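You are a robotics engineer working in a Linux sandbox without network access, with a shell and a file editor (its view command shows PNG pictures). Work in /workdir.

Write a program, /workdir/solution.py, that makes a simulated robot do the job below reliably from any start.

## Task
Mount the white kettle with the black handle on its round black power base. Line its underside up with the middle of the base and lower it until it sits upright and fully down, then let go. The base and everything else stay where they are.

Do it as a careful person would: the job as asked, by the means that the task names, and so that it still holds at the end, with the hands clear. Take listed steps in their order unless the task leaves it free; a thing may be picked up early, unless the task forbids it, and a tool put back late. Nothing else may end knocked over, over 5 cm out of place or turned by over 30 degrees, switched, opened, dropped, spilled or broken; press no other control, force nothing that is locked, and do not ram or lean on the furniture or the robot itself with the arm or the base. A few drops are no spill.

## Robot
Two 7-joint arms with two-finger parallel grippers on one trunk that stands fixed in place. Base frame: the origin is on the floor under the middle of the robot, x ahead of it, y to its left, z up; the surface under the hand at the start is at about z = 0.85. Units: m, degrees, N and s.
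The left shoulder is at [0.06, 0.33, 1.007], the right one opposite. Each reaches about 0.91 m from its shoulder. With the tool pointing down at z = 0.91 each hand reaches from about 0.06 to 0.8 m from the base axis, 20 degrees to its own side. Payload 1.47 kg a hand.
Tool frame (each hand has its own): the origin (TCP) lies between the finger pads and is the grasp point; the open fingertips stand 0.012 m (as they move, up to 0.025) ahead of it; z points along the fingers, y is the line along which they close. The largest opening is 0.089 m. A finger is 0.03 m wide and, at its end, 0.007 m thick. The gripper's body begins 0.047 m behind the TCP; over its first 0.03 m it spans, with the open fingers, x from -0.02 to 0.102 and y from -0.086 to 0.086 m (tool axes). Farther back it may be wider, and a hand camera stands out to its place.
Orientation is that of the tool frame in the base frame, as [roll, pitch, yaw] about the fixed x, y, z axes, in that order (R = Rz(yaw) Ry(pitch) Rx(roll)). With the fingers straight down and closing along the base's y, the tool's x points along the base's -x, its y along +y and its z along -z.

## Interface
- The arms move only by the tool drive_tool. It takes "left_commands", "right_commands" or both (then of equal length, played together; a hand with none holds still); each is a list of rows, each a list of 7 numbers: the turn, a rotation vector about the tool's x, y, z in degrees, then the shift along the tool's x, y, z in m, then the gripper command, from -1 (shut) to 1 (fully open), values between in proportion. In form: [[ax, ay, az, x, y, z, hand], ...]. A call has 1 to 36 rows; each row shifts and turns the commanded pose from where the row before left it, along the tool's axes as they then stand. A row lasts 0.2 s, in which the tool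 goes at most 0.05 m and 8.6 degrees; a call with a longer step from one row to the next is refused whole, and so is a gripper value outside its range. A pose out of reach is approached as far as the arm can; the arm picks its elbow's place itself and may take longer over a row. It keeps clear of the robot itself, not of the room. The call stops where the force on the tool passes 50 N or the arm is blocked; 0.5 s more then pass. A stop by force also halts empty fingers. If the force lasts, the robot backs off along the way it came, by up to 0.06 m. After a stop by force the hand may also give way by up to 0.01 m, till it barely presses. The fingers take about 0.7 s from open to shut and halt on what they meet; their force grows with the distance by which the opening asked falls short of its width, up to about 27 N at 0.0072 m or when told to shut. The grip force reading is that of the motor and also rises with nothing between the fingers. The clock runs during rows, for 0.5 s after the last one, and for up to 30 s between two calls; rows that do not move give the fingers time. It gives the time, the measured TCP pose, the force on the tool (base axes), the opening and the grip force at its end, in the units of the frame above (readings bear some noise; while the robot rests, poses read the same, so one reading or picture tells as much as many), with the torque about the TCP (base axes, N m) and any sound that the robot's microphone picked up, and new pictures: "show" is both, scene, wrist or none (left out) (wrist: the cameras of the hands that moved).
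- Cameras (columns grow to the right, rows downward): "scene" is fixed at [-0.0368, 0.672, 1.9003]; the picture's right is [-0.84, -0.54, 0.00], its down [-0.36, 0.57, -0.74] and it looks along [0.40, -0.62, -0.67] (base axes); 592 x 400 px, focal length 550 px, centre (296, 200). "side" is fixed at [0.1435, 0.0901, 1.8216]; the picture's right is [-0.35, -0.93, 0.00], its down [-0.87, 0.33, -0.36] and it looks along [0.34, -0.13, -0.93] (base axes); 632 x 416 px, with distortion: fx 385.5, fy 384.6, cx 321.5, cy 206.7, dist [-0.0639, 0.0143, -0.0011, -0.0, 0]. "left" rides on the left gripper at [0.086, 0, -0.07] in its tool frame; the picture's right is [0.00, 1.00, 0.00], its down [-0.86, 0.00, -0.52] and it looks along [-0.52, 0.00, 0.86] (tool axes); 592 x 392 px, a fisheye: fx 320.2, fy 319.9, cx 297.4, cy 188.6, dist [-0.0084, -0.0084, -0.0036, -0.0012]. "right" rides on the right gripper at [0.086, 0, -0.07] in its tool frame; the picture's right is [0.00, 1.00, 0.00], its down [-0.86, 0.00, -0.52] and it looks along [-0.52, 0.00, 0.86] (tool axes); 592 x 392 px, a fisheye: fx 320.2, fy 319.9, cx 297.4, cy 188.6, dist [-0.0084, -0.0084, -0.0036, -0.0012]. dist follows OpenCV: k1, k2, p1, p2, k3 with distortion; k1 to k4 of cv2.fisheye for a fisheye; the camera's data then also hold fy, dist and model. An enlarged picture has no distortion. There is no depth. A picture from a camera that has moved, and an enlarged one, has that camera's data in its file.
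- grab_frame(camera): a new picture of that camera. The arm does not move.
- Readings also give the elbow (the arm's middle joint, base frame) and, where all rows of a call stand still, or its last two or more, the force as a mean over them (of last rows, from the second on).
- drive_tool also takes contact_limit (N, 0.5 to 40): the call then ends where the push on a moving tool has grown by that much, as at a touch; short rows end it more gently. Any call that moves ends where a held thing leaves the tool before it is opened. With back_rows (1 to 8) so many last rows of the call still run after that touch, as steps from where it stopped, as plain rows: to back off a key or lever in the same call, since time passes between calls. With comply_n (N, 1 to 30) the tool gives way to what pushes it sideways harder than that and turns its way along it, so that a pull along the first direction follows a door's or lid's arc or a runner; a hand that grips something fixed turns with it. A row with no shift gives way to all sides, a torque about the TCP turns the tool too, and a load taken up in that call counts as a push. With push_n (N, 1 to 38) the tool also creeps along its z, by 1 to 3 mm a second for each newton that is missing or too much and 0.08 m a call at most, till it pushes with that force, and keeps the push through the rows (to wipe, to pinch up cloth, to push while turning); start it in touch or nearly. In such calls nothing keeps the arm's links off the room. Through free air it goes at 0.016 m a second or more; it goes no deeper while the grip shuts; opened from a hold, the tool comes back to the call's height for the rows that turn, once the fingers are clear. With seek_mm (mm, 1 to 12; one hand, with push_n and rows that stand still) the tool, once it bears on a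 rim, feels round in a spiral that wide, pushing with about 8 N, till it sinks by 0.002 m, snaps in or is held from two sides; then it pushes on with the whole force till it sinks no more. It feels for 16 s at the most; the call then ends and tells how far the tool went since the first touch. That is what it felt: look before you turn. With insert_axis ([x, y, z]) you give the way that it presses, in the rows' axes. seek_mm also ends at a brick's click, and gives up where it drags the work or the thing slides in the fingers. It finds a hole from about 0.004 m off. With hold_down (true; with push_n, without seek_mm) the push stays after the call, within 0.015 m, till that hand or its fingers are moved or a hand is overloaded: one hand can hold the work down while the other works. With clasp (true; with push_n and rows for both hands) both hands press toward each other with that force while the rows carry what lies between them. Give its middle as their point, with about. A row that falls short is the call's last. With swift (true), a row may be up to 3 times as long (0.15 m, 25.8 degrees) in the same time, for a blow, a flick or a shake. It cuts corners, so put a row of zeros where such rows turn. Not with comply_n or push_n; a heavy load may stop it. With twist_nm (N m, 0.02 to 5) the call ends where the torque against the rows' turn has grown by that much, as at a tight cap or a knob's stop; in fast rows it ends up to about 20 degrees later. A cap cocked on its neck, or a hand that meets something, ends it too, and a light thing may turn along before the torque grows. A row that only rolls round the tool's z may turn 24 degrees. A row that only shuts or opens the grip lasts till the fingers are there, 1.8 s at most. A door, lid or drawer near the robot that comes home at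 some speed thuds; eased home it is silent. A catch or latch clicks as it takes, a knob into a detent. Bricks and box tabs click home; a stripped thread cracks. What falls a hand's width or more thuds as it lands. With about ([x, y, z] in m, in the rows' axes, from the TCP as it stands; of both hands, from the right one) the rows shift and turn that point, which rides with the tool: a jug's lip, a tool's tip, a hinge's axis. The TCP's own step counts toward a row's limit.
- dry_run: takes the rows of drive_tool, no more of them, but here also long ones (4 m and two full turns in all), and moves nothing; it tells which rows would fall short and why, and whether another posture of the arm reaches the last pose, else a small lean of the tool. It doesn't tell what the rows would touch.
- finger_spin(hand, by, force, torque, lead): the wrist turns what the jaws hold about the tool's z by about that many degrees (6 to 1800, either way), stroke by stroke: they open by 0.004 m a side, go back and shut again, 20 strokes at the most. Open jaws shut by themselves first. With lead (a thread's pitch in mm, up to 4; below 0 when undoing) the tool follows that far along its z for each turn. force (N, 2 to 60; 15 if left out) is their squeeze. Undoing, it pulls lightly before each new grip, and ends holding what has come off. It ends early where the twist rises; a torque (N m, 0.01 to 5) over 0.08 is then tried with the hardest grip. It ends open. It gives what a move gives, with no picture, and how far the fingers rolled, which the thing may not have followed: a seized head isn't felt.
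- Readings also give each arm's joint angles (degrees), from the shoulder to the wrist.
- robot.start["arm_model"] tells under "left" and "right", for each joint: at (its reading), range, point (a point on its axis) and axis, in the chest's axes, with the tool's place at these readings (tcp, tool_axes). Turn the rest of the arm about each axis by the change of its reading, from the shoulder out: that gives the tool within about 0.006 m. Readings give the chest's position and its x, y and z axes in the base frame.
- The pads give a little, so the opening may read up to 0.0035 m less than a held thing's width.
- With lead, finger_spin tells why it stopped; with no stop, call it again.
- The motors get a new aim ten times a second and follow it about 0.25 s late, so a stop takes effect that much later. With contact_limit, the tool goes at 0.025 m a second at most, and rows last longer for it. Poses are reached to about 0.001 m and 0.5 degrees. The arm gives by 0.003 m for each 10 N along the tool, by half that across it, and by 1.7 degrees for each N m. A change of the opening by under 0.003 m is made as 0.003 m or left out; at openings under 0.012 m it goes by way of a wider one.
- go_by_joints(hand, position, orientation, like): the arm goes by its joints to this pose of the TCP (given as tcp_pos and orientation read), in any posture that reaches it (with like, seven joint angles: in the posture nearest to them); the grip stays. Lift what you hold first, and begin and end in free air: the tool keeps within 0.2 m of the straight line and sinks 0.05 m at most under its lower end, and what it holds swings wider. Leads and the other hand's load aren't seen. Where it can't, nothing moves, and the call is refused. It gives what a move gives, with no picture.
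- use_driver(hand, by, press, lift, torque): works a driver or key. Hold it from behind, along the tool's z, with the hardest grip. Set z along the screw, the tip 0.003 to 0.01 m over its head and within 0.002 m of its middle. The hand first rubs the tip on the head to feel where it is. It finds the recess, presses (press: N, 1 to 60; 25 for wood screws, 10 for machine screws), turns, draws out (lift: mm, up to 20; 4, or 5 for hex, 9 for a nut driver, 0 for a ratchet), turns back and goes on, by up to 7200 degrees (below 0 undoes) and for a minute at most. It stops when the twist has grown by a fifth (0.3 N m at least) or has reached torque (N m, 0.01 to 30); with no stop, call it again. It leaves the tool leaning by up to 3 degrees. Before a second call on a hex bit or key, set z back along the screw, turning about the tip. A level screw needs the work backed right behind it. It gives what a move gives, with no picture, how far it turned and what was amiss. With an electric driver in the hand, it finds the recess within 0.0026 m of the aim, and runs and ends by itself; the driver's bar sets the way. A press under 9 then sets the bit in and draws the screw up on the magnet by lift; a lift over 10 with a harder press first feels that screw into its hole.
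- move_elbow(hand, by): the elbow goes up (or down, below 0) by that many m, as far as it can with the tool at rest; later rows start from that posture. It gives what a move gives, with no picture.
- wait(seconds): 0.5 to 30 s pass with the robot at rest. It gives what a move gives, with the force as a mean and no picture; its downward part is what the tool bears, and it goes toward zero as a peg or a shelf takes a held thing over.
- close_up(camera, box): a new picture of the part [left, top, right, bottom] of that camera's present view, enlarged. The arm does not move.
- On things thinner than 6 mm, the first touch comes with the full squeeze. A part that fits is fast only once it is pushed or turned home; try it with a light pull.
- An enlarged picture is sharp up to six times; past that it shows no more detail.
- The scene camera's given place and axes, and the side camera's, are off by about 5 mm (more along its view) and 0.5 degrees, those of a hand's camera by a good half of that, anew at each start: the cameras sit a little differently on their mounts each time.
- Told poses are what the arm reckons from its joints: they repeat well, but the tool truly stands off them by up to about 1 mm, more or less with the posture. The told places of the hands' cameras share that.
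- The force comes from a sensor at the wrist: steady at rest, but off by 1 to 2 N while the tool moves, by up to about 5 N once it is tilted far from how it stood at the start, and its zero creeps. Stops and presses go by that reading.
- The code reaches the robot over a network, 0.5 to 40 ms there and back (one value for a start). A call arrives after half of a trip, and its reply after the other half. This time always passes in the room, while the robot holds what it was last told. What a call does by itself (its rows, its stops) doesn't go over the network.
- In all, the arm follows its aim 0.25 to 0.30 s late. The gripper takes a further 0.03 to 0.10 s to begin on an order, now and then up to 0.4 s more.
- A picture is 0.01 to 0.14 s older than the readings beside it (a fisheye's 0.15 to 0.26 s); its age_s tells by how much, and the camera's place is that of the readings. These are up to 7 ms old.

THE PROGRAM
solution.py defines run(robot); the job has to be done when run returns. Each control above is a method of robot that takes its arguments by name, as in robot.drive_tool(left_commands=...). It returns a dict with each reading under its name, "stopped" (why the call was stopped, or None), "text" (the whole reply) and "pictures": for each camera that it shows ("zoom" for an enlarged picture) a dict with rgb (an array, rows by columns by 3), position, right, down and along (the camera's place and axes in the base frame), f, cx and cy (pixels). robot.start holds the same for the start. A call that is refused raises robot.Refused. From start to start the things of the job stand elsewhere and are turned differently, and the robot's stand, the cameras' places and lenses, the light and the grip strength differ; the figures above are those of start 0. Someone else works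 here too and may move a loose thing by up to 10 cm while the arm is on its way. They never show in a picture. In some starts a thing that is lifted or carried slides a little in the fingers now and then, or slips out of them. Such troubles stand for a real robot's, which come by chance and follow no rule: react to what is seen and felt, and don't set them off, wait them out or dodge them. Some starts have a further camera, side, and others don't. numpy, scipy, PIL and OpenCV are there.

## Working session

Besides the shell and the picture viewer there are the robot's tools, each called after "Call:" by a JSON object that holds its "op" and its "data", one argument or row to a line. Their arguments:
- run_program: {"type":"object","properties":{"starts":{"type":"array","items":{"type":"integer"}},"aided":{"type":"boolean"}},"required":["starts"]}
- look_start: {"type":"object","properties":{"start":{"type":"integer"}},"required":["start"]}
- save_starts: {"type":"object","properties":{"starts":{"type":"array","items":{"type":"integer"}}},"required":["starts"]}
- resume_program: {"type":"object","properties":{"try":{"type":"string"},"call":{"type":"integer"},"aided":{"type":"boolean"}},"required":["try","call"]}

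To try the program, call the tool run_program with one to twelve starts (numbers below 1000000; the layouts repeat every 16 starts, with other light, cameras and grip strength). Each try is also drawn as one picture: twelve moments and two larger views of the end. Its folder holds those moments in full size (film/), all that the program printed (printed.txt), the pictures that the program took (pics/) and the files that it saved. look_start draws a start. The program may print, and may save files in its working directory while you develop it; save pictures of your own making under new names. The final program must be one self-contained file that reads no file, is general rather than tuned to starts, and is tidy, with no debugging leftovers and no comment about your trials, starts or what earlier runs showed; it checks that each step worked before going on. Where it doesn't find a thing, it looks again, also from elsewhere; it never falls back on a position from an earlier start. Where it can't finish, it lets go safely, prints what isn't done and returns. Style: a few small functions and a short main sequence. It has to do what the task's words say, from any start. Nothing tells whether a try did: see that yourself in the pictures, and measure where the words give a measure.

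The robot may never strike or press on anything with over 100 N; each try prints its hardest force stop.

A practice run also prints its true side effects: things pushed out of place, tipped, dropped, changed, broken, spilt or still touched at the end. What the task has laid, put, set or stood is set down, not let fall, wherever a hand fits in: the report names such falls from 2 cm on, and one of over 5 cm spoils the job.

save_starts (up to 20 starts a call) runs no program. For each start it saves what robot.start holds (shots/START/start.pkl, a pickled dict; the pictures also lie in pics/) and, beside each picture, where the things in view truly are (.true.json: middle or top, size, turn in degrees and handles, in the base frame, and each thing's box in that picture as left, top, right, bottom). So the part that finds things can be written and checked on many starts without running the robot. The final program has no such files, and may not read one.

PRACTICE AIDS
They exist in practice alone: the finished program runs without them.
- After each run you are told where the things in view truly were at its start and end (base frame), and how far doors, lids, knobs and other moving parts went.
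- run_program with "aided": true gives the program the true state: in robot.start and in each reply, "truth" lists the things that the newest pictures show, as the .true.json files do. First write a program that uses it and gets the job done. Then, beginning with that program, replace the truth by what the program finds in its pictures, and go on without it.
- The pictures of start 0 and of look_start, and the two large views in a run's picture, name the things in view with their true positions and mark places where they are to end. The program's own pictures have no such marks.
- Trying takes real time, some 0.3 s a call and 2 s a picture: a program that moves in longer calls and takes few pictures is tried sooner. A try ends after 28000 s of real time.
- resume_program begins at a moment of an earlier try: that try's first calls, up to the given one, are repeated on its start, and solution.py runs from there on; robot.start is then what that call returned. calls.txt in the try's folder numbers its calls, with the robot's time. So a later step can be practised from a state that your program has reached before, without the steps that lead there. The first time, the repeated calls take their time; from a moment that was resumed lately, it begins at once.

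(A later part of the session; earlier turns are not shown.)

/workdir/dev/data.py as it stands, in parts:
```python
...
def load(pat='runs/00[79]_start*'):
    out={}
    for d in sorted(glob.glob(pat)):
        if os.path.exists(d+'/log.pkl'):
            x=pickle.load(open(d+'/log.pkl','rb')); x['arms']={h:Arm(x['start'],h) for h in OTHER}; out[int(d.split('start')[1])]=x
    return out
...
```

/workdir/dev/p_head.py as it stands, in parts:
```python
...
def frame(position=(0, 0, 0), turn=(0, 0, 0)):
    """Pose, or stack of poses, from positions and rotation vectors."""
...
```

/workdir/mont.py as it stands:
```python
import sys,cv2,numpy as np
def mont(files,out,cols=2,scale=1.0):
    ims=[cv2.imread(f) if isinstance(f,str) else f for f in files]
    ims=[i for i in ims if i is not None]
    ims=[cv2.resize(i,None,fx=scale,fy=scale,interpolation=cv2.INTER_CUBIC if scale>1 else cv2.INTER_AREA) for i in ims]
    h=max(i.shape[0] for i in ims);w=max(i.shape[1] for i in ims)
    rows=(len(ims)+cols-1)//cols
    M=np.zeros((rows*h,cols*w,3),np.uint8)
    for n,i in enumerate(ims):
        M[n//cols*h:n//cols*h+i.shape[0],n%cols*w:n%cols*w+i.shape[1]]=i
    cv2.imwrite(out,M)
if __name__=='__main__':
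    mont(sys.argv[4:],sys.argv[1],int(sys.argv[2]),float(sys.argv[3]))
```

Call:
{"op": "run_program", "data": {
  "starts": [20,27,28,30],
  "aided": true
}}

```text
start 20: the program ran to its end; ended at 414 s after 315 calls; force stops 0; side effects: none; picture: runs/018_start20/film.png
truly, at the start (base frame, m): kettle middle [0.325, 0.141, 0.948], turned -171.0 degrees; kettle base top [0.833, 0.059, 0.867], turned 48.0 degrees; kettle lid middle [0.353, 0.145, 1.049], turned to -0.0 degrees (shut 0.0, open 82.0); kettle switch middle [0.286, 0.233, 0.872], turned to -0.0 degrees (shut 0.0, open 14.0); measuring jug middle [0.548, -0.115, 0.922], turned -90.0 degrees; rice bowl middle [0.565, 0.365, 0.884], turned -90.0 degrees; saucer middle [0.615, 0.217, 0.86], turned -90.0 degrees; kitchen scale tare button middle [0.725, 0.271, 0.869], slid to -0.0 (shut 0.0, open 0.002); electric pot heat dial middle [0.643, -0.28, 0.902], turned to 210.0 degrees (shut 210.0, open 0.0); teaspoon middle [0.535, 0.605, 0.857], turned -68.0 degrees
truly, at the end (base frame, m): kettle middle [0.82, 0.087, 0.964], turned 116.0 degrees; kettle base top [0.837, 0.06, 0.867], turned 45.0 degrees
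truly, parts that move: kettle lid turns from 0 (shut) to 82 (open) degrees: -0 at the start, -0 to -0 on the way, -0 at the end; kettle switch turns from 0 (shut) to 14 (open) degrees: -0 at the start, -0 to 0.1 on the way, -0 at the end; kitchen scale tare button slides from 0 (shut) to 2 (open) mm: -0 at the start, -0 to -0 on the way, -0 at the end; electric pot heat dial turns from 210 (shut) to 0 (open) degrees: 210 at the start, 210 to 210 on the way, 210 at the end
 143 F [ 0  0 -6] 23 est 24
   re 83 e[0 6 1] 1.5 -0 K-B [ -3 -18  21] tilt 4.2 yaw 143 F [ 0  0 -5] 23 est 16
   re 85 e[0 6 2] 1.6 -0 K-B [  0 -10  19] tilt 2.6 yaw 143 F [ 0  1 -5] 23 est 8
   re 85 e[0 6 2] 1.5 -0 K-B [ 0 -8 19] tilt 2.4 yaw 143 F [-1  0 -5] 23 est 6
   re 80 e[-1  5  2] 1.7 -0 K-B [ 1 -5 17] tilt 1.1 yaw 142 F [-1 -1 -5] 23 est 4
   re 81 e[-2  6  2] 1.4 -0 K-B [ 4 -3 17] tilt 0.6 yaw 142 F [ 0 -2 -5] 23 est 2
   re 81 e[0 7 2] 1.7 0 K-B [ 3 -3 17] tilt 0.8 yaw 142 F [ 0 -1 -2] 23 est 2
   re 83 e[-1  6  2] 1.4 -0 K-B [ 4 -3 17] tilt 0.6 yaw 142 F [0 1 1] 23 est 2
   stop drive_tool stopped in row 2 (right hand): the force on the tool changed [-1.0, 0.6, 0.2]
   stop drive_tool stopped in row 2 (right hand): the force on the tool changed [-3.0, -0.5, 2.0]
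inspect the kettle does not sit level 1.9 [88, 69] [1, 1] K-B [-2  0 19] tilt 2.4 yaw 126
Attempt 2: the kettle does not sit level.
 ! approach the kettle has been moved K-B [-2  0 19] tilt 2.3 yaw 126 20
Attempt 3: the kettle has been moved.
survey e[ 2  2 -3] 0.4 -0 [4, 5] [[55, -10], [57, 36], [77, -28]] K-B [-2  0 19] tilt 2.3 yaw 126
approach right side -1.0 dip 40 cost 0.76 e[-2  0 -3] 0.9 -1 67
   st 79 e[ 4  3 -5] 0.6 0 K-B [-3  1 19] tilt 2.2 yaw 125 F [ 1 -1  0] 23 est 1
   re 67 e[0 6 1] 1.0 -0 K-B [ -5 -35  24] tilt 6.0 yaw 126 F [ 0  1 -6] 23 est 34
   re 68 e[0 6 1] 1.2 -0 K-B [ -5 -25  23] tilt 5.4 yaw 126 F [ 0 -1 -7] 23 est 24
   re 71 e[0 5 1] 1.1 -0 K-B [ -5 -21  22] tilt 4.8 yaw 125 F [ 0 -2 -6] 23 est 19
   re 61 e[1 6 0] 1.1 0 K-B [ -9 -17  22] tilt 4.7 yaw 122 F [-1 -2 -4] 23 est 16
   re 59 e[1 6 0] 1.2 1 K-B [ -9 -13  21] tilt 4.1 yaw 121 F [-4 -3 -2] 23 est 11
   re 61 e[0 6 0] 1.0 0 K-B [-3 -9 19] tilt 2.0 yaw 121 F [-3 -3 -2] 23 est 3
   re 66 e[-1  5  2] 1.2 -0 K-B [ 1 -3 16] tilt 0.0 yaw 122 F [ 0  1 -4] 23 est 3
   re 65 e[-1  6  1] 0.9 -1 K-B [ 1 -5 16] tilt 0.0 yaw 123 F [-1  2 -3] 23 est 3
   re 66 e[-1  6  1] 0.8 -0 K-B [ 1 -5 17] tilt 0.0 yaw 123 F [ 0  0 -3] 23 est 3
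inspect the kettle is not in the middle of the base 0.7 [116, 110] [7, 12] K-B [ 1 -4 16] tilt 0.0 yaw 125
Attempt 4: the kettle is not in the middle of the base.
approach left side -1.0 dip 30 cost 1.2 e[2 0 1] 0.2 -1 80
   st 92 e[-3 -4 -1] 0.2 0 K-B [ 0 -3 16] tilt 0.0 yaw 125 F [1 0 0] 23 est 11
   re 99 e[-2 -2 -3] 0.5 -0 K-B [-5  0 21] tilt 1.3 yaw 116 F [ 1 -1 -7] 23 est 3
inspect None 0.6 [93, 115] [3, 3] K-B [-4 -1 16] tilt 0.0 yaw 116
The kettle sits on its base.
time 414.2

start 27: the program ran to its end; ended at 218 s after 174 calls; force stops 0; side effects: none; picture: runs/018_start27/film.png
truly, at the start (base frame, m): kettle middle [0.408, 0.135, 0.948], turned -54.0 degrees; kettle base top [0.9, 0.081, 0.867], turned -164.0 degrees; kettle lid middle [0.392, 0.158, 1.049], turned to -0.0 degrees (shut 0.0, open 82.0); electric pot heat dial middle [0.693, -0.28, 0.902], turned to 210.0 degrees (shut 210.0, open 0.0); electric pot lid middle [0.823, -0.28, 1.065], turned -90.0 degrees; measuring jug middle [0.598, -0.115, 0.922], turned -90.0 degrees; electric pot middle [0.823, -0.28, 0.945], turned -90.0 degrees; kettle switch middle [0.344, 0.058, 0.872], turned to -0.0 degrees (shut 0.0, open 14.0); rice bowl middle [0.615, 0.365, 0.884], turned -90.0 degrees; saucer middle [0.665, 0.217, 0.86], turned -90.0 degrees
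truly, at the end (base frame, m): kettle middle [0.883, 0.059, 0.965], turned -124.0 degrees
truly, parts that move: kettle lid turns from 0 (shut) to 82 (open) degrees: -0 at the start, -0 to -0 on the way, -0 at the end; electric pot heat dial turns from 210 (shut) to 0 (open) degrees: 210 at the start, 210 to 210 on the way, 210 at the end; kettle switch turns from 0 (shut) to 14 (open) degrees: -0 at the start, -0 to -0 on the way, 0 at the end; kitchen scale tare button slides from 0 (shut) to 2 (open) mm: -0 at the start, -0 to -0 on the way, -0 at the end
survey e[-1  1  0] 0.1 0 [1, 7] [[60, -10], [62, 37], [83, -28]] K-B [-510   79    0] tilt 0.0 yaw -54
approach left side 1.0 dip 40 cost 0.83 e[2 1 0] 0.4 -0 77
   st 63 e[-1  3  2] 0.4 0 K-B [-509   78    0] tilt 0.5 yaw -54 F [-1  0  3] 23 est 518
   re 70 e[10 12 -7] 0.2 -0 K-B [ 4  3 25] tilt 0.5 yaw -131 F [-3  2 -7] 23 est 17
   re 73 e[ 6  8 -5] 1.5 0 K-B [-7 -8 22] tilt 1.2 yaw -131 F [-4  1 -6] 23 est 5
   re 72 e[ 6  8 -5] 1.9 -0 K-B [-5 -4 23] tilt 2.1 yaw -131 F [-4  2 -6] 23 est 0
inspect the kettle does not sit level 2.7 [114, 108] [2, 3] K-B [-4 -3 21] tilt 3.8 yaw -131
Attempt 1: the kettle does not sit level.
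approach left side 1.0 dip 30 cost 0.44 e[-2 -1 -4] 0.3 0 78
   st 88 e[1 3 2] 0.2 -0 K-B [-5 -2 21] tilt 4.3 yaw -131 F [-2  4  0] 23 est 7
   re 80 e[3 6 0] 0.3 0 K-B [-31   3  23] tilt 5.4 yaw -132 F [-3  2 -7] 23 est 29
   re 82 e[1 4 0] 0.6 0 K-B [-27   1  23] tilt 5.4 yaw -131 F [-4  3 -7] 23 est 27
   re 81 e[2 5 0] 0.1 0 K-B [-21   1  22] tilt 4.8 yaw -130 F [-6  2 -6] 23 est 19
   re 80 e[2 5 0] 0.3 1 K-B [-17   2  21] tilt 3.9 yaw -128 F [-6  2 -5] 23 est 16
   re 76 e[2 5 0] 0.6 0 K-B [-14   4  21] tilt 3.8 yaw -125 F [-7  1 -5] 23 est 13
   re 79 e[2 4 0] 1.0 0 K-B [-10   6  19] tilt 2.7 yaw -123 F [-8  3 -5] 23 est 9
   re 82 e[ 2  5 -1] 0.8 1 K-B [-4  4 17] tilt 0.7 yaw -123 F [-8  4 -5] 23 est 4
   re 84 e[2 5 0] 0.6 0 K-B [-5  3 17] tilt 0.9 yaw -122 F [-7  5 -6] 23 est 2
   re 85 e[2 5 0] 0.4 1 K-B [-5  2 16] tilt 0.4 yaw -122 F [-7  6 -5] 23 est 1
inspect None 0.8 [127, 116] [8, 5] K-B [-3  5 17] tilt 0.0 yaw -124
The kettle sits on its base.
time 217.5

start 28: the program ran to its end; ended at 225 s after 171 calls; force stops 0; side effects: none; picture: runs/018_start28/film.png
truly, at the start (base frame, m): kettle middle [0.319, 0.116, 0.948], turned -83.0 degrees; kettle base top [0.81, 0.02, 0.867], turned -154.0 degrees; kettle lid middle [0.316, 0.144, 1.049], turned to -0.0 degrees (shut 0.0, open 82.0); electric pot lid middle [0.723, -0.33, 1.065], turned -90.0 degrees; electric pot heat dial middle [0.593, -0.33, 0.902], turned to 210.0 degrees (shut 210.0, open 0.0); electric pot middle [0.723, -0.33, 0.945], turned -90.0 degrees; measuring jug middle [0.498, -0.165, 0.922], turned -90.0 degrees; kettle switch middle [0.226, 0.081, 0.872], turned to 0.0 degrees (shut 0.0, open 14.0); rice bowl middle [0.515, 0.315, 0.884],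 turned -90.0 degrees; saucer middle [0.565, 0.167, 0.86], turned -90.0 degrees; electric pot plug middle [0.888, -0.13, 0.965], turned -90.0 degrees; electric pot cord middle [0.847, -0.167, 0.872]; kitchen scale tare button middle [0.675, 0.221, 0.869], slid to -0.0 (shut 0.0, open 0.002)
truly, at the end (base frame, m): kettle middle [0.782, 0.005, 0.964], turned -146.0 degrees; kettle base top [0.81, 0.018, 0.867], turned -152.0 degrees; electric pot lid middle [0.723, -0.33, 1.065], turned -90.0 degrees
truly, parts that move: kettle lid turns from 0 (shut) to 82 (open) degrees: -0 at the start, -0 to -0 on the way, -0 at the end; electric pot heat dial turns from 210 (shut) to 0 (open) degrees: 210 at the start, 210 to 210 on the way, 210 at the end; kettle switch turns from 0 (shut) to 14 (open) degrees: 0 at the start, 0 to 0 on the way, 0 at the end; kitchen scale tare button slides from 0 (shut) to 2 (open) mm: -0 at the start, -0 to -0 on the way, -0 at the end
survey e[-1 -3  0] 0.1 -0 [9, 10] [[49, -15], [51, 31], [72, -33]] K-B [-495  127    0] tilt 0.0 yaw -83
approach left side 1.0 dip 40 cost 0.99 e[3 0 0] 0.8 -1 74
   st 88 e[-1 -4 -4] 0.1 -0 K-B [-495  125    1] tilt 0.9 yaw -83 F [-1  1  0] 23 est 506
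   ha 75 e[-2 -8  2] 1.2 0 K-B [-390  123   44] tilt 0.1 yaw -106 F [ 0  0 -8] 23 est 406
   re 82 e[-2 -2 -4] 0.4 0 K-B [-1 -5 22] tilt 1.1 yaw -147 F [-2  0 -4] 23 est 3
   re 83 e[-2 -3 -4] 0.2 0 K-B [-3 -3 22] tilt 1.1 yaw -147 F [-1  0 -5] 23 est 2
   stop drive_tool stopped in row 4 (left hand): the force on the tool changed  [-3.5, 0.8, 1.6]
inspect the kettle does not sit level 3.2 [126, 112] [8, 5] K-B [-1  0 20] tilt 3.2 yaw -151
Attempt 1: the kettle does not sit level.
approach left side 1.0 dip 30 cost 0.38 e[ 0 -5 -3] 0.4 0 80
   st 86 e[-5 -5 -1] 0.4 0 K-B [-2  0 21] tilt 3.9 yaw -151 F [1 2 1] 23 est 3
   re 80 e[-6 -6  1] 1.0 0 K-B [-33   1  22] tilt 4.6 yaw -151 F [ 1  0 -6] 23 est 32
   re 85 e[-6 -6  1] 1.1 1 K-B [-25   1  23] tilt 5.4 yaw -151 F [-2 -1 -3] 23 est 24
   re 86 e[-5 -6  0] 0.9 0 K-B [-18   2  22] tilt 4.7 yaw -150 F [-3  0 -2] 23 est 17
   re 89 e[-5 -5  0] 1.0 0 K-B [-14   0  21] tilt 3.8 yaw -149 F [-4 -1 -2] 23 est 13
   re 86 e[-5 -5  0] 1.1 0 K-B [-11  -1  20] tilt 3.5 yaw -148 F [-8 -1  0] 23 est 10
   re 90 e[-5 -5  0] 0.7 0 K-B [-7  1 19] tilt 2.5 yaw -146 F [-7 -1  0] 23 est 7
   re 89 e[-5 -6  0] 0.8 0 K-B [-5  1 18] tilt 2.0 yaw -146 F [-10   0   1] 23 est 4
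   re 89 e[-5 -5  0] 1.1 1 K-B [-3  0 17] tilt 0.9 yaw -145 F [-12   1   2] 23 est 2
   re 88 e[-5 -5  0] 0.9 0 K-B [-2  1 17] tilt 0.9 yaw -145 F [-13   1   3] 23 est 2
   stop drive_tool stopped in row 4 (left hand): the force on the tool changed  [-3.6, 0.8, -1.8]
inspect None 0.8 [114, 114] [4, 4] K-B [-2  4 16] tilt 0.0 yaw -146
The kettle sits on its base.
time 224.8

start 30: the program ran to its end; ended at 389 s after 222 calls; force stops 0; side effects: none; picture: runs/018_start30/film.png
truly, at the start (base frame, m): kettle middle [0.33, 0.005, 0.948], turned -18.0 degrees; kettle base top [0.859, -0.003, 0.867], turned -158.0 degrees; kettle lid middle [0.303, 0.014, 1.049], turned to -0.0 degrees (shut 0.0, open 82.0); kettle switch middle [0.323, -0.094, 0.872], turned to -0.0 degrees (shut 0.0, open 14.0); measuring jug middle [0.548, -0.165, 0.922], turned -90.0 degrees; saucer middle [0.615, 0.167, 0.86], turned -90.0 degrees; rice bowl middle [0.565, 0.315, 0.884], turned -90.0 degrees; electric pot heat dial middle [0.643, -0.33, 0.902], turned to 210.0 degrees (shut 210.0, open 0.0); kitchen scale tare button middle [0.725, 0.221, 0.869], slid to -0.0 (shut 0.0, open 0.002)
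truly, at the end (base frame, m): kettle middle [0.858, -0.031, 0.967], turned -81.0 degrees; kettle base top [0.86, 0.004, 0.867], turned -152.0 degrees; electric pot plug middle [0.938, -0.13, 0.965], turned -90.0 degrees; electric pot cord middle [0.897, -0.167, 0.872]; kettle switch middle [0.77, -0.068, 0.887], turned to 0.0 degrees (shut 0.0, open 14.0); kettle lid middle [0.85, -0.004, 1.068], turned to -0.0 degrees (shut 0.0, open 82.0); kettle base middle [0.86, 0.004, 0.861], turned -152.0 degrees; kettle base cord middle [0.921, 0.016, 0.882]; electric pot middle [0.772, -0.331, 0.945], turned -90.0 degrees; electric pot lid middle [0.773, -0.331, 1.065], turned -90.0 degrees; kettle base plug middle [0.938, 0.09, 0.965], turned -90.0 degrees; electric pot heat dial middle [0.642, -0.331, 0.902], turned to 210.0 degrees (shut 210.0, open 0.0); measuring jug middle [0.548, -0.165, 0.922], turned -90.0 degrees; funnel middle [1.025, 0.15, 1.112], turned -90.0 degrees; kitchen scale tare button middle [0.725, 0.221, 0.869], slid to -0.0 (shut 0.0, open 0.002); saucer middle [0.615, 0.167, 0.86], turned -90.0 degrees
truly, parts that move: kettle lid turns from 0 (shut) to 82 (open) degrees: -0 at the start, -0 to -0 on the way, -0 at the end; kettle switch turns from 0 (shut) to 14 (open) degrees: -0 at the start, -0 to -0 on the way, 0 at the end; electric pot heat dial turns from 210 (shut) to 0 (open) degrees: 210 at the start, 210 to 210 on the way, 210 at the end; kitchen scale tare button slides from 0 (shut) to 2 (open) mm: -0 at the start, -0 to -0 on the way, -0 at the end
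 0 K-B [ 2 -5 24] tilt 1.6 yaw -81 F [-1  0 -5] 23 est 10
   re 79 e[ 1 -5 -5] 2.0 0 K-B [-6  4 23] tilt 2.1 yaw -81 F [-1  0 -5] 23 est 7
   re 93 e[ 0 -3 -3] 1.2 0 K-B [-3 -2 21] tilt 2.0 yaw -81 F [-1  0 -5] 23 est 4
   re 87 e[ 1 -4 -3] 1.4 0 K-B [ 0 -4 21] tilt 1.4 yaw -81 F [-1  0 -6] 23 est 3
inspect the kettle is not in the middle of the base 2.2 [98, 127] [11, 15] K-B [-2  4 20] tilt 3.1 yaw -87
Attempt 1: the kettle is not in the middle of the base.
approach right side 1.0 dip 40 cost 3.29 e[-1 -2 -3] 0.3 -0 61
   stop drive_tool stopped in row 12 (right hand): the force on the tool change [-0.4, 0.1, 1.0]
Attempt 2: the fingers met something beside the handle.
survey e[-6  1 -4] 1.0 0 [10, 13] [[55, -15], [56, 31], [78, -33]] K-B [-2  4 20] tilt 3.1 yaw -87
approach right side 1.0 dip 40 cost 3.14 e[-1 -2 -4] 0.3 0 58
   stop drive_tool stopped in row 11 (right hand): the force on the tool change [-0.1, 0.8, 1.7]
   stop drive_tool stopped in row 2 (right hand): the force on the tool changed [0.7, -0.1, 2.2]
   stop drive_tool stopped in row 3 (right hand): the force on the tool changed [0.3, 1.5, 0.0]
Attempt 3: the fingers met something beside the handle.
survey e[-4  1 -3] 0.1 0 [10, 13] [[55, -15], [56, 32], [78, -33]] K-B [-2 -3 19] tilt 2.7 yaw -81
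approach right side 1.0 dip 40 cost 3.6 e[-1 -3 -3] 0.4 -0 56
   stop drive_tool stopped in row 13 (right hand): the force on the tool change [-0.1, 2.7, 0.4]
   stop drive_tool stopped in row 2 (right hand): the force on the tool changed [0.1, -0.1, 0.1]
Attempt 4: the fingers met something beside the handle.
survey e[-6  1 -3] 0.8 0 [10, 13] [[55, -15], [56, 31], [78, -33]] K-B [-2 -3 19] tilt 2.7 yaw -81
approach right side 1.0 dip 40 cost 3.47 e[-1 -3 -3] 0.6 0 57
   stop drive_tool stopped in row 13 (right hand): the force on the tool change [0.7, 2.0, 1.9]
Attempt 5: the fingers met something beside the handle.
survey e[-5  1 -3] 0.6 0 [10, 13] [[55, -15], [56, 31], [78, -33]] K-B [-2 -3 19] tilt 2.7 yaw -81
approach right side 1.0 dip 40 cost 3.58 e[-1 -3 -3] 0.5 0 57
   stop drive_tool stopped in row 14 (right hand): the force on the tool change [-0.8, 2.4, 1.4]
   stop drive_tool stopped in row 2 (right hand): the force on the tool changed [1.1, 1.2, 1.1]
   stop drive_tool stopped in row 2 (right hand): the force on the tool changed [-0.3, -0.2, 0.9]
Attempt 6: the fingers met something beside the handle.
Not done: the kettle does not sit upright and fully down on its base.
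time 388.8
```

```bash
cd /workdir && cat > dev/b1.py <<'E'
import pickle,sys,cv2,numpy as np
sys.path.append('.')
from mont import mont
ims=[]
for d in sys.argv[1:]:
    F=pickle.load(open(f'runs/{d}/fits.pkl','rb'))
    B=[f for f in F if not f['kettle']]
    for f in [B[0],B[1],B[-1] if len(B)<8 else B[4]]:
        im=(255*(f['pic']['rgb']/255.)**.55).astype(np.uint8)[...,::-1].copy()
        im=cv2.resize(im,(420,420)); cv2.putText(im,d+' %d'%f['score'],(5,15),0,.5,(0,255,255)); ims.append(im)
mont(ims,'v/a.png',3,1)
E
python3 dev/b1.py 018_start20 018_start27 018_start28 018_start30
```

```text
(no output)
```

View /workdir/v/a.png

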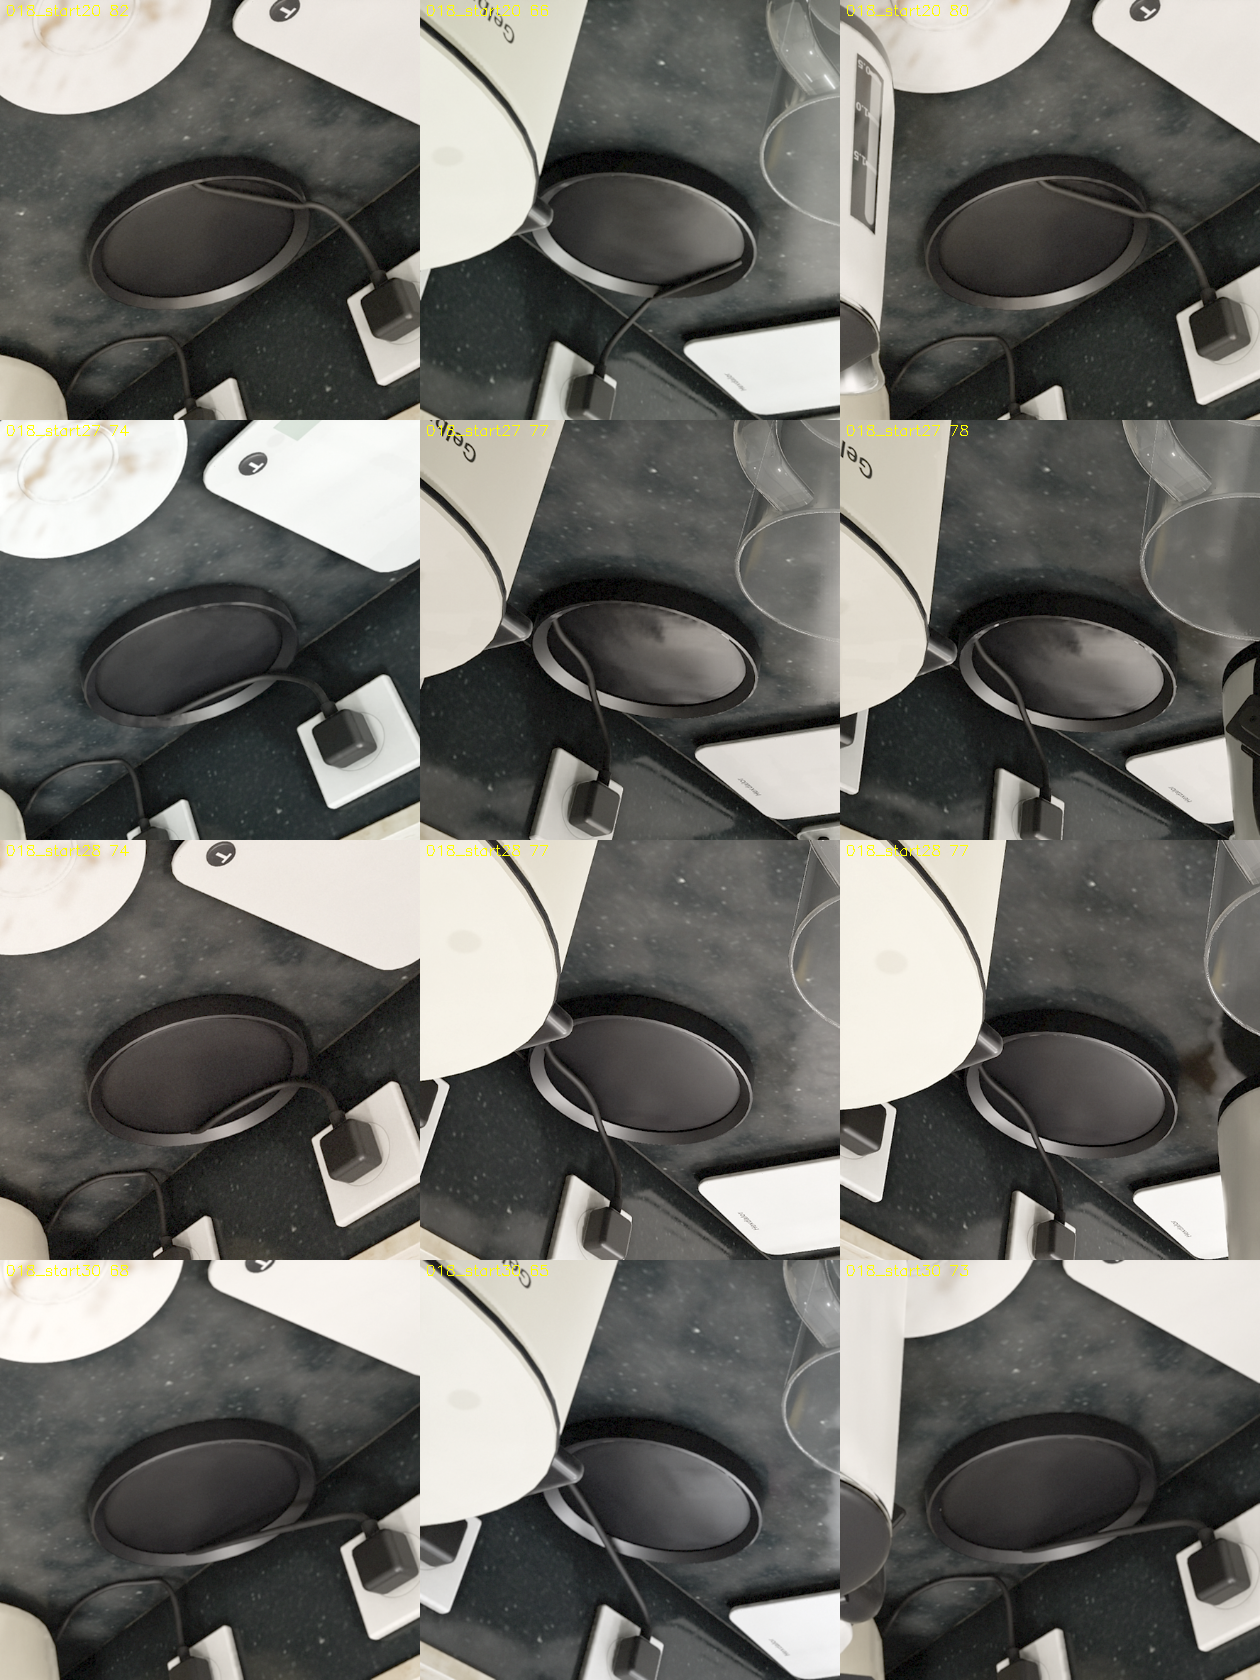

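```bash
cd /workdir && cat > dev/lg.py <<'E'
import pickle,sys,numpy as np
sys.path.append('.')
exec(open('dev/p_head.py').read())
np.set_printoptions(suppress=True,linewidth=220,precision=1)
L=pickle.load(open(f'runs/{sys.argv[1]}/log.pkl','rb')); hand=sys.argv[2]; a,b=map(int,sys.argv[3:5])
for i,l in enumerate(L):
    if not a<=i<b or hand+'_tcp_pos' not in l or l['name'] in('close_up',): continue
    if l['name']=='drive_tool' and hand+'_commands' not in l['args']: continue
    if l['name']=='wait': continue
    T=frame(l[hand+'_tcp_pos'],Rotation.from_euler('xyz',l[hand+'_orientation'],degrees=True).as_rotvec())
    G=np.linalg.inv(l['K'])@T
    print(i,l['name'][:5],[n for n in l['by'] if n not in('drive','follow','run','new','f','move','mount')][-1:],round(l['time'],1),'tcp',(T[:3,3]*1000).round(1),'F',np.array(l[hand+'_force']),'T',np.array(l[hand+'_wrist_torque'])*10,'w',round(l[hand+'_gripper_width']*1000,1),
      ('| inK %s y %s'%((G[:3,3]*1000).round(),(G[:3,1]*57.3).round())) if l['fresh'] else '',(l['stopped'] or '')[:int(sys.argv[5]) if len(sys.argv)>5 else 30])
E
python3 dev/lg.py 018_start20 right 25 100 200; cat runs/018_start30/printed.txt | head -12
```

```text
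25 drive ['close'] 51.2 tcp [231.8 123.6 959.3] F [-0.3  0.2  0.5] T [-0.6 -0.4 -0.2] w 45.9 | inK [126.   3. 109.] y [-57.   0.  -3.] 
26 drive ['set_jaws'] 53.4 tcp [232.5 123.4 959.3] F [1.9 0.1 0.3] T [-0.7  0.8 -1.1] w 22.8 | inK [123.   3. 109.] y [-57.   0.  -3.] 
31 drive ['carry'] 57.8 tcp [231.3 122.9 999.8] F [-0.5  0.  -8.7] T [-2.   8.2 -0.5] w 22.8 | inK [124.   3. 110.] y [-57.   0.  -3.] 
37 drive ['carry'] 66.1 tcp [ 326.   132.  1004.5] F [-0.2  0.1 -8.8] T [-0.6  8.6 -0.3] w 22.8 | inK [123.   2. 114.] y [-57.   0.  -3.] 
43 drive ['carry'] 73.6 tcp [ 424.7  135.2 1006.3] F [-0.2  0.  -8.9] T [ 0.9  8.5 -0.4] w 22.8 | inK [123.   2. 113.] y [-57.   0.  -3.] 
49 drive ['carry'] 81.6 tcp [ 524.   139.1 1008.4] F [-0.3  0.3 -8.5] T [ 1.8  8.3 -0.6] w 23.1 | inK [124.   2. 114.] y [-57.   0.  -3.] 
54 drive ['carry'] 89.5 tcp [ 628.5  137.  1007.9] F [ 0.   0.4 -8.5] T [ 3.   8.  -0.2] w 23.1 | inK [123.   2. 114.] y [-57.   0.  -3.] 
59 drive ['carry'] 98.2 tcp [ 733.8  131.4 1007.5] F [ 0.1  0.2 -8.6] T [4.7 7.4 0. ] w 23.1 | inK [123.   2. 114.] y [-57.   1.  -3.] 
64 drive ['line_up'] 101.3 tcp [ 733.5  131.7 1007.4] F [-0.2  0.4 -8.4] T [ 4.3  7.2 -0.5] w 23.1 | inK [123.   3. 114.] y [-57.   0.  -3.] 
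65 drive ['line_up'] 102.0 tcp [ 734.6  131.9 1010.4] F [ 0.2  0.2 -8.8] T [5.1 7.  0. ] w 23.1 | inK [123.   3. 113.] y [-57.   0.  -3.] 
66 drive ['lower'] 106.8 tcp [735.9 131.6 985.5] F [-0.5 -0.3 -5. ] T [ 4.2  4.  -0.5] w 22.8 | inK [123.   2. 114.] y [-57.   0.  -3.] stopped in row 21 (right hand): the force on the tool changed by as much as was asked; the commanded pose now lies on the row's line, as far along as the tool got
71 drive ['line_up'] 110.2 tcp [735.9 132.1 995.1] F [ 0.1  0.1 -9. ] T [5.2 7.1 0. ] w 22.8 | inK [123.   3. 113.] y [-57.   0.  -3.] 
72 drive ['line_up'] 111.1 tcp [730.6 135.  996.9] F [-0.1  0.4 -8.9] T [ 5.2  7.2 -0.1] w 22.8 | inK [123.   3. 114.] y [-57.   0.  -3.] 
73 drive ['lower'] 114.2 tcp [730.9 133.9 985.7] F [-1.2  0.2 -5. ] T [ 4.   4.2 -0.8] w 22.8 | inK [123.   2. 114.] y [-57.   0.  -3.] stopped in row 13 (right hand): the force on the tool changed by as much as was asked; the commanded pose now lies on the row's line, as far along as the tool got
78 drive ['lower'] 118.1 tcp [730.6 133.3 984.9] F [-1.9  0.  -4.1] T [ 4.6  4.1 -0.7] w 22.8 | inK [124.   2. 114.] y [-57.   1.  -3.] stopped in row 6 (right hand): the force on the tool changed by as much as was asked; the commanded pose now lies on the row's line, as far along as the tool got
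79 drive ['set_jaws'] 121.4 tcp [729.7 133.6 983.1] F [-0.1  0.3  0.5] T [-0.4  0.2 -0.2] w 46.5 | inK [128.  -1. 111.] y [-57.   0.  -2.] 
80 drive ['release'] 124.9 tcp [ 701.    90.6 1028.4] F [0.1 0.4 0.3] T [-0.6  0.2 -0.2] w 46.5 | inK [125.  48. 159.] y [-57.   0.  -2.] 
81 go_by ['swing'] 125.7 tcp [ 701.    90.9 1028.3] F [0.1 0.3 0.4] T [-0.7  0.3 -0.2] w 46.5 | inK [125.  48. 159.] y [-57.   0.  -2.] 
82 drive ['go_to_lookout'] 127.8 tcp [ 701.2   90.  1220.4] F [0.  0.1 0.1] T [-0.2  0.1 -0.1] w 46.5 | inK [128.  40. 351.] y [-57.  -0.  -2.] 
83 go_by ['swing'] 132.3 tcp [ 413.5 -417.5 1356.8] F [0.3 0.4 0.2] T [-0.6  0.5  0.1] w 46.5 | inK [ 43. 611. 512.] y [57. -3. -1.] 
90 go_by ['swing'] 142.7 tcp [ 696.6   84.  1179.2] F [-0.1  0.1 -0.1] T [ 0.  -0.1 -0.1] w 46.5 | inK [127.  50. 310.] y [-57.   0.  -2.] 
91 drive ['set_jaws'] 144.4 tcp [ 696.7   83.5 1179.2] F [0.1 0.3 0.3] T [-0.5  0.3 -0.1] w 46.5 | inK [127.  50. 310.] y [-57.   0.  -3.] 
94 drive ['approach'] 153.0 tcp [ 697.1   83.2 1021.1] F [0.4 0.2 0.3] T [-0.5  0.6  0.3] w 46.5 | inK [123.  56. 152.] y [-57.   0.  -3.] 
97 drive ['close'] 157.8 tcp [727.9 127.4 979.8] F [ 0.2  0.3 -0.3] T [-0.1  0.   0. ] w 46.5 | inK [126.   4. 108.] y [-57.   0.  -4.] 
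98 drive ['set_jaws'] 160.7 tcp [728.1 127.6 979.2] F [ 0.3 -2.  -0.1] T [-0.2 -0.1 -0.6] w 22.8 | inK [124.   4. 108.] y [-57.   0.  -4.] 
survey e[-4  0  0] 0.3 0 [3, 9] [[55, -15], [56, 31], [78, -33]] K-B [-559   18    0] tilt 0.0 yaw -18
approach right side 1.0 dip 40 cost 2.58 e[0 0 0] 0.2 0 72
   st 112 e[-3  1  3] 0.2 0 K-B [-557   18    0] tilt 0.0 yaw -18 F [-2  1  0] 23 est 560
   ha 112 e[-4  1  4] 0.5 0 K-B [-15  -5  42] tilt 3.3 yaw -81 F [-1  0 -8] 23 est 19
   re 66 e[ 5 -9 -6] 1.0 0 K-B [ 2 -5 24] tilt 1.6 yaw -81 F [-1  0 -5] 23 est 10
   re 79 e[ 1 -5 -5] 2.0 0 K-B [-6  4 23] tilt 2.1 yaw -81 F [-1  0 -5] 23 est 7
   re 93 e[ 0 -3 -3] 1.2 0 K-B [-3 -2 21] tilt 2.0 yaw -81 F [-1  0 -5] 23 est 4
   re 87 e[ 1 -4 -3] 1.4 0 K-B [ 0 -4 21] tilt 1.4 yaw -81 F [-1  0 -6] 23 est 3
inspect the kettle is not in the middle of the base 2.2 [98, 127] [11, 15] K-B [-2  4 20] tilt 3.1 yaw -87
Attempt 1: the kettle is not in the middle of the base.
approach right side 1.0 dip 40 cost 3.29 e[-1 -2 -3] 0.3 -0 61
   stop drive_tool stopped in row 12 (right hand): the force on the tool change [-0.4, 0.1, 1.0]
```

```bash
cd /workdir && python3 dev/lg.py 018_start20 right 100 175 20; echo; python3 dev/lg.py 018_start28 left 70 82 20;  python3 dev/lg.py 018_start28 left 145 165 20; echo;  python3 dev/lg.py 018_start30 right 85 135 20
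```

```text
103 drive ['carry'] 164.4 tcp [ 727.3  127.6 1003.6] F [ 0.2  0.3 -8.8] T [4.7 7.6 0.1] w 22.8 | inK [124.   4. 108.] y [-57.   0.  -3.] 
108 drive ['slide_in'] 168.6 tcp [728.5 109.3 995.6] F [ 0.3  0.3 -8.9] T [5.1 7.5 0.1] w 23.1 | inK [123.   4. 112.] y [-57.   0.  -3.] 
109 drive ['lower'] 172.2 tcp [728.  109.2 979.8] F [-0.7 -0.3 -5.9] T [ 4.4  4.6 -0.6] w 22.8 | inK [123.   4. 113.] y [-57.   1.  -3.] stopped in row 16 (r
114 drive ['slide_in'] 175.8 tcp [732.9 114.5 983.1] F [-0.1  0.4 -5.4] T [3.1 3.3 0.5] w 22.8 | inK [124.   3. 113.] y [-57.   1.  -3.] 
119 drive ['slide_in'] 179.4 tcp [733.8 120.  983. ] F [ 0.4 -0.4 -5.6] T [ 3.3  2.  -1.2] w 22.8 | inK [123.   4. 113.] y [-57.   1.  -3.] 
124 drive ['slide_in'] 182.8 tcp [736.4 124.8 983.2] F [-0.4 -0.4 -4.8] T [ 3.4  2.4 -0.8] w 22.8 | inK [124.   3. 113.] y [-57.   1.  -3.] 
129 drive ['slide_in'] 185.9 tcp [736.6 125.6 981.5] F [ 0.4 -0.9 -4.7] T [ 3.2  0.8 -1.4] w 22.8 | inK [123.   3. 113.] y [-57.   1.  -3.] 
134 drive ['slide_in'] 188.9 tcp [737.6 127.4 981.9] F [-1.1 -0.8 -3.5] T [ 1.4  0.9 -1.8] w 22.8 | inK [123.   4. 113.] y [-57.   1.  -3.] 
139 drive ['slide_in'] 192.1 tcp [739.7 129.1 981.7] F [-0.6 -1.4 -4.3] T [ 0.5  0.5 -2.5] w 22.8 | inK [123.   3. 113.] y [-57.   1.  -3.] 
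144 drive ['slide_in'] 194.9 tcp [739.4 129.4 981.4] F [ 0.2 -1.9 -2.8] T [-2.1 -1.4 -2. ] w 22.8 | inK [123.   3. 113.] y [-57.   1.  -4.] 
149 drive ['slide_in'] 197.8 tcp [739.6 129.  981.7] F [0.8 0.  0.2] T [-4.6 -6.9  0.2] w 22.8 | inK [123.   3. 113.] y [-57.   0.  -4.] 
154 drive ['lower'] 201.9 tcp [737.6 129.7 978.6] F [-0.3  1.1 -1.2] T [1.4 2.3 0.7] w 22.8 | inK [123.   2. 113.] y [-57.   1.  -3.] stopped in row 7 (ri
155 drive ['set_jaws'] 204.3 tcp [736.7 131.9 979.7] F [-3.1  1.6 -0.2] T [-0.4 -0.6 -1.4] w 45.5 | inK [126.   2. 114.] y [-57.   1.  -3.] 
156 drive ['release'] 205.3 tcp [736.6 128.3 981. ] F [-1.   0.6  0.2] T [-0.7  0.1 -0.9] w 45.9 | inK [124.   5. 115.] y [-57.   1.  -4.] stopped in row 2 (ri
157 drive ['set_jaws'] 207.2 tcp [735.5 131.7 980.2] F [-4.   2.3  0.1] T [-1.1 -1.3 -2. ] w 61.7 | inK [128.   4. 114.] y [-57.   0.  -4.] 
158 drive ['release'] 208.2 tcp [735.9 129.4 981.9] F [-3.  -0.5  2. ] T [-1.4 -1.6 -2.7] w 62.4 | inK [125.   6. 116.] y [-57.   1.  -4.] stopped in row 2 (ri
159 go_by ['swing'] 209.0 tcp [736.  129.2 981.9] F [-4.8  0.3  2.1] T [-1.9 -2.1 -3.5] w 62.0 | inK [125.   6. 116.] y [-57.   1.  -4.] 
160 drive ['go_to_lookout'] 211.1 tcp [ 736.   126.6 1138.4] F [0.  0.1 0.1] T [-0.2  0.1 -0.1] w 62.0 | inK [116.  28. 268.] y [-55. -15.  -3.] 
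161 go_by ['swing'] 217.5 tcp [ 412.8 -416.6 1356.9] F [0.2 0.1 0.3] T [-0.4  0.3  0.1] w 62.0 | inK [-129.  600.  512.] y [56. 12. -1.] 
168 go_by ['swing'] 228.5 tcp [ 412.8 -416.8 1356.9] F [0.1 0.2 0.3] T [-0.4  0.3  0. ] w 62.0 | inK [-128.  604.  509.] y [56. 13. -1.] 
173 go_by ['swing'] 237.8 tcp [ 412.8 -416.7 1356.9] F [ 0.2  0.  -0.4] T [0.3 0.  0.2] w 62.0 | inK [-128.  603.  509.] y [56. 13. -1.] 
174 go_by ['swing'] 243.4 tcp [ 280.7 -211.3 1316.4] F [ 0.2  0.  -0.1] T [0.  0.3 0.1] w 62.0 | inK [114. 592. 461.] y [57.  5. -1.] 

72 drive ['line_up'] 106.9 tcp [702.  -49.3 987.5] F [ 0.1  0.1 -8.9] T [-4.7  7.6 -0.2] w 22.8 | inK [125.  -2. 108.] y [57. -1.  3.] 
73 drive ['line_up'] 107.7 tcp [699.1 -50.5 990.3] F [ 0.3 -0.4 -8.7] T [-3.9  8.  -0.1] w 22.8 | inK [125.  -2. 107.] y [57. -1.  3.] 
74 drive ['lower'] 110.8 tcp [698.6 -49.4 977.7] F [-1.2 -0.5 -5.9] T [-3.4  4.5  0.5] w 22.8 | inK [125.  -2. 108.] y [57. -1.  3.] stopped in row 13 (l
79 drive ['lower'] 115.1 tcp [698.1 -50.  973.5] F [-2.1 -0.5 -4.8] T [-3.1  4.1  0.5] w 22.8 | inK [125.  -2. 108.] y [57. -2.  3.] stopped in row 8 (le
80 drive ['set_jaws'] 117.5 tcp [696.7 -51.8 975.5] F [-3.3 -1.2 -1.3] T [-0.5  0.   1.2] w 45.6 | inK [131.   5. 106.] y [57.  1.  2.] 
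81 drive ['release'] 118.8 tcp [695.7 -43.6 982.7] F [-3.5  0.8  1.6] T [ 1.1 -0.7  2.6] w 45.9 | inK [126.   2. 118.] y [57.  2.  4.] stopped in row 4 (le
147 drive ['slide_in'] 196.4 tcp [706.4 -52.1 973.3] F [-11.8   0.6   2.2] T [4.8 2.5 5.8] w 22.8 | inK [125.   0. 105.] y [57. -4.  3.] 
152 drive ['slide_in'] 199.4 tcp [706.8 -52.1 973.4] F [-12.8   1.4   2.6] T [6.7 1.7 7.5] w 22.8 | inK [125.   0. 105.] y [57. -4.  3.] 
157 drive ['lower'] 203.5 tcp [705.8 -52.6 970.8] F [-3.1 -0.2 -3.8] T [-2.6  5.1  2.4] w 22.8 | inK [125.   0. 105.] y [57. -4.  3.] stopped in row 6 (le
158 drive ['set_jaws'] 207.0 tcp [703.4 -53.3 973.9] F [-3.  -1.3 -0.8] T [ 0.1 -0.1  1.9] w 45.6 | inK [132.   9. 106.] y [57. -1.  2.] 
159 drive ['release'] 208.3 tcp [703.2 -48.3 979. ] F [-3.6  0.8 -1.8] T [-1.2 -0.1  3.2] w 45.9 | inK [127.  -1. 113.] y [57. -3.  3.] stopped in row 4 (le
160 drive ['set_jaws'] 211.3 tcp [702.  -49.2 980.7] F [-1.7 -1.3  0.2] T [ 0.7 -0.1  0.9] w 62.1 | inK [128.  -0. 115.] y [57. -2.  3.] 
161 drive ['release'] 214.9 tcp [ 673.2    4.9 1010.4] F [ 0.5 -0.2  0.3] T [ 0.6  0.5 -0.3] w 62.4 | inK [121. -61. 144.] y [57. -3.  3.] 
162 drive ['go_to_lookout'] 216.9 tcp [ 674.3    5.1 1220.8] F [ 0.3 -0.2  0.3] T [ 0.5  0.3 -0.2] w 62.4 | inK [120. -61. 355.] y [57. -3.  3.] 
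163 go_by ['swing'] 221.3 tcp [ 416.6  420.5 1351.6] F [ 0.4 -0.3  0.2] T [0.5 0.5 0.1] w 62.4 | inK [ 102. -549.  486.] y [-56. -10.  -0.] 
164 go_by ['swing'] 222.2 tcp [ 416.4  419.8 1351.7] F [ 0.2 -0.4  0.5] T [0.8 0.5 0.1] w 62.4 | inK [ 102. -549.  486.] y [-57. -10.   0.] 

85 drive ['line_up'] 127.2 tcp [ 867.4 -121.5  990.3] F [-0.1 -0.7 -8.9] T [-8.3 -1.   0.5] w 22.8 | inK [123.  -5. 109.] y [57. -5.  3.] 
86 drive ['line_up'] 128.0 tcp [ 871.3 -122.4  992.2] F [-0.1 -0.6 -8.9] T [-8.  -1.1  0.6] w 22.8 | inK [123.  -5. 110.] y [57. -5.  3.] 
87 drive ['lower'] 130.9 tcp [ 871.3 -122.4  980.1] F [-0.3 -1.1 -5. ] T [-3.8 -2.3  1. ] w 22.8 | inK [122.  -5. 110.] y [57. -5.  3.] stopped in row 12 (r
92 drive ['lower'] 134.8 tcp [ 871.4 -123.5  978.9] F [-0.2 -0.7 -4.5] T [-3.7 -2.8  0.8] w 22.8 | inK [123.  -5. 109.] y [57. -5.  3.] stopped in row 6 (ri
93 drive ['set_jaws'] 137.4 tcp [ 871.  -123.8  980.3] F [-0.3 -2.7  2. ] T [2.4 0.6 1.4] w 46.0 | inK [130.   5. 110.] y [57. -1.  2.] 
94 drive ['release'] 141.5 tcp [ 815.2 -122.7 1018.7] F [-0.2 -0.2 -0.2] T [ 0.1 -0.4  0.2] w 46.5 | inK [126. -42. 153.] y [57.  1.  5.] 
95 go_by ['swing'] 142.4 tcp [ 815.2 -122.8 1018.9] F [-0.2 -0.4 -0.2] T [ 0.3 -0.3  0.3] w 46.5 | inK [126. -42. 153.] y [57.  1.  5.] 
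96 drive ['go_to_lookout'] 144.5 tcp [ 814.9 -123.7 1219.3] F [ 0.3 -0.3 -0.1] T [0.1 0.2 0.2] w 46.5 | inK [125. -32. 353.] y [57.  1.  5.] 
97 go_by ['swing'] 147.9 tcp [ 420.2 -423.6 1354.6] F [ 0.4 -0.4  0. ] T [0.3 0.4 0.3] w 46.5 | inK [ 400. -435.  514.] y [-44. -37.   1.] 
104 go_by ['swing'] 156.3 tcp [ 801.1 -121.1 1176.7] F [ 0.5 -0.2 -0.4] T [0.2 0.  0. ] w 46.5 | inK [122. -48. 311.] y [57.  1.  3.] 
105 drive ['set_jaws'] 158.1 tcp [ 801.1 -120.7 1176.5] F [ 0.2 -0.2 -0.1] T [0.2 0.1 0.1] w 46.5 | inK [121. -48. 311.] y [57.  1.  3.] 
108 drive ['approach'] 166.7 tcp [ 799.  -121.4 1016.1] F [ 0.1 -0.3  0. ] T [0.1 0.2 0.1] w 46.5 | inK [124. -58. 151.] y [57.  0.  3.] 
111 drive ['close'] 171.0 tcp [ 837.8 -118.5  989.6] F [-0.4  0.1  1. ] T [-0.7  0.3 -0.3] w 46.5 | inK [124. -21. 123.] y [57. -0.  3.] stopped in row 12 (r
112 drive ['set_jaws'] 172.8 tcp [ 837.8 -118.2  989.8] F [ 0.1 -0.3  0.3] T [-0.1  0.3  0.2] w 46.5 | inK [124. -21. 123.] y [57. -0.  3.] 
113 drive ['release'] 176.3 tcp [ 780.4 -120.1 1031.9] F [-0.4 -0.1  0. ] T [ 0.  -0.3  0. ] w 46.5 | inK [122. -76. 168.] y [57. -0.  3.] 
114 go_by ['swing'] 182.8 tcp [ 780.8 -119.7 1031.7] F [ 0.1 -0.5  0. ] T [0.3 0.1 0.4] w 46.5 | inK [121. -76. 168.] y [57. -0.  3.] 
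115 drive ['go_to_lookout'] 184.9 tcp [ 781.1 -119.4 1220.8] F [-0.1 -0.1  0.1] T [0.  0.1 0. ] w 46.5 | inK [118. -65. 357.] y [57. -0.  3.] 
116 go_by ['swing'] 188.3 tcp [ 234.7 -151.2 1300.2] F [ 0.1 -0.2  0.1] T [ 0.   0.2 -0.1] w 46.5 | inK [ 118. -608.  464.] y [-52. -23.   1.] 
121 go_by ['swing'] 196.6 tcp [ 234.9 -151.  1300.2] F [0.1 0.1 0.2] T [-0.3  0.2 -0.3] w 46.5 | inK [ 118. -608.  464.] y [-52. -23.   1.] 
122 go_by ['swing'] 202.1 tcp [ 378.5 -399.  1327.7] F [ 0.2 -0.1  0.2] T [-0.1  0.4  0. ] w 46.5 | inK [ 373. -477.  489.] y [-23. -52.   2.] 
129 go_by ['swing'] 211.7 tcp [ 796.4 -117.4 1175.5] F [ 0.4 -0.5 -0.3] T [0.5 0.2 0.5] w 46.5 | inK [118. -52. 310.] y [57.  0.  3.] 
130 drive ['set_jaws'] 213.5 tcp [ 796.4 -117.4 1176.8] F [ 0.  -0.5 -0.1] T [0.3 0.  0.3] w 46.5 | inK [118. -52. 312.] y [57.  0.  3.] 
133 drive ['approach'] 222.1 tcp [ 797.8 -121.2 1014.4] F [ 0.1 -0.4  0. ] T [0.2 0.1 0.3] w 46.5 | inK [124. -60. 150.] y [57.  0.  3.] 
```

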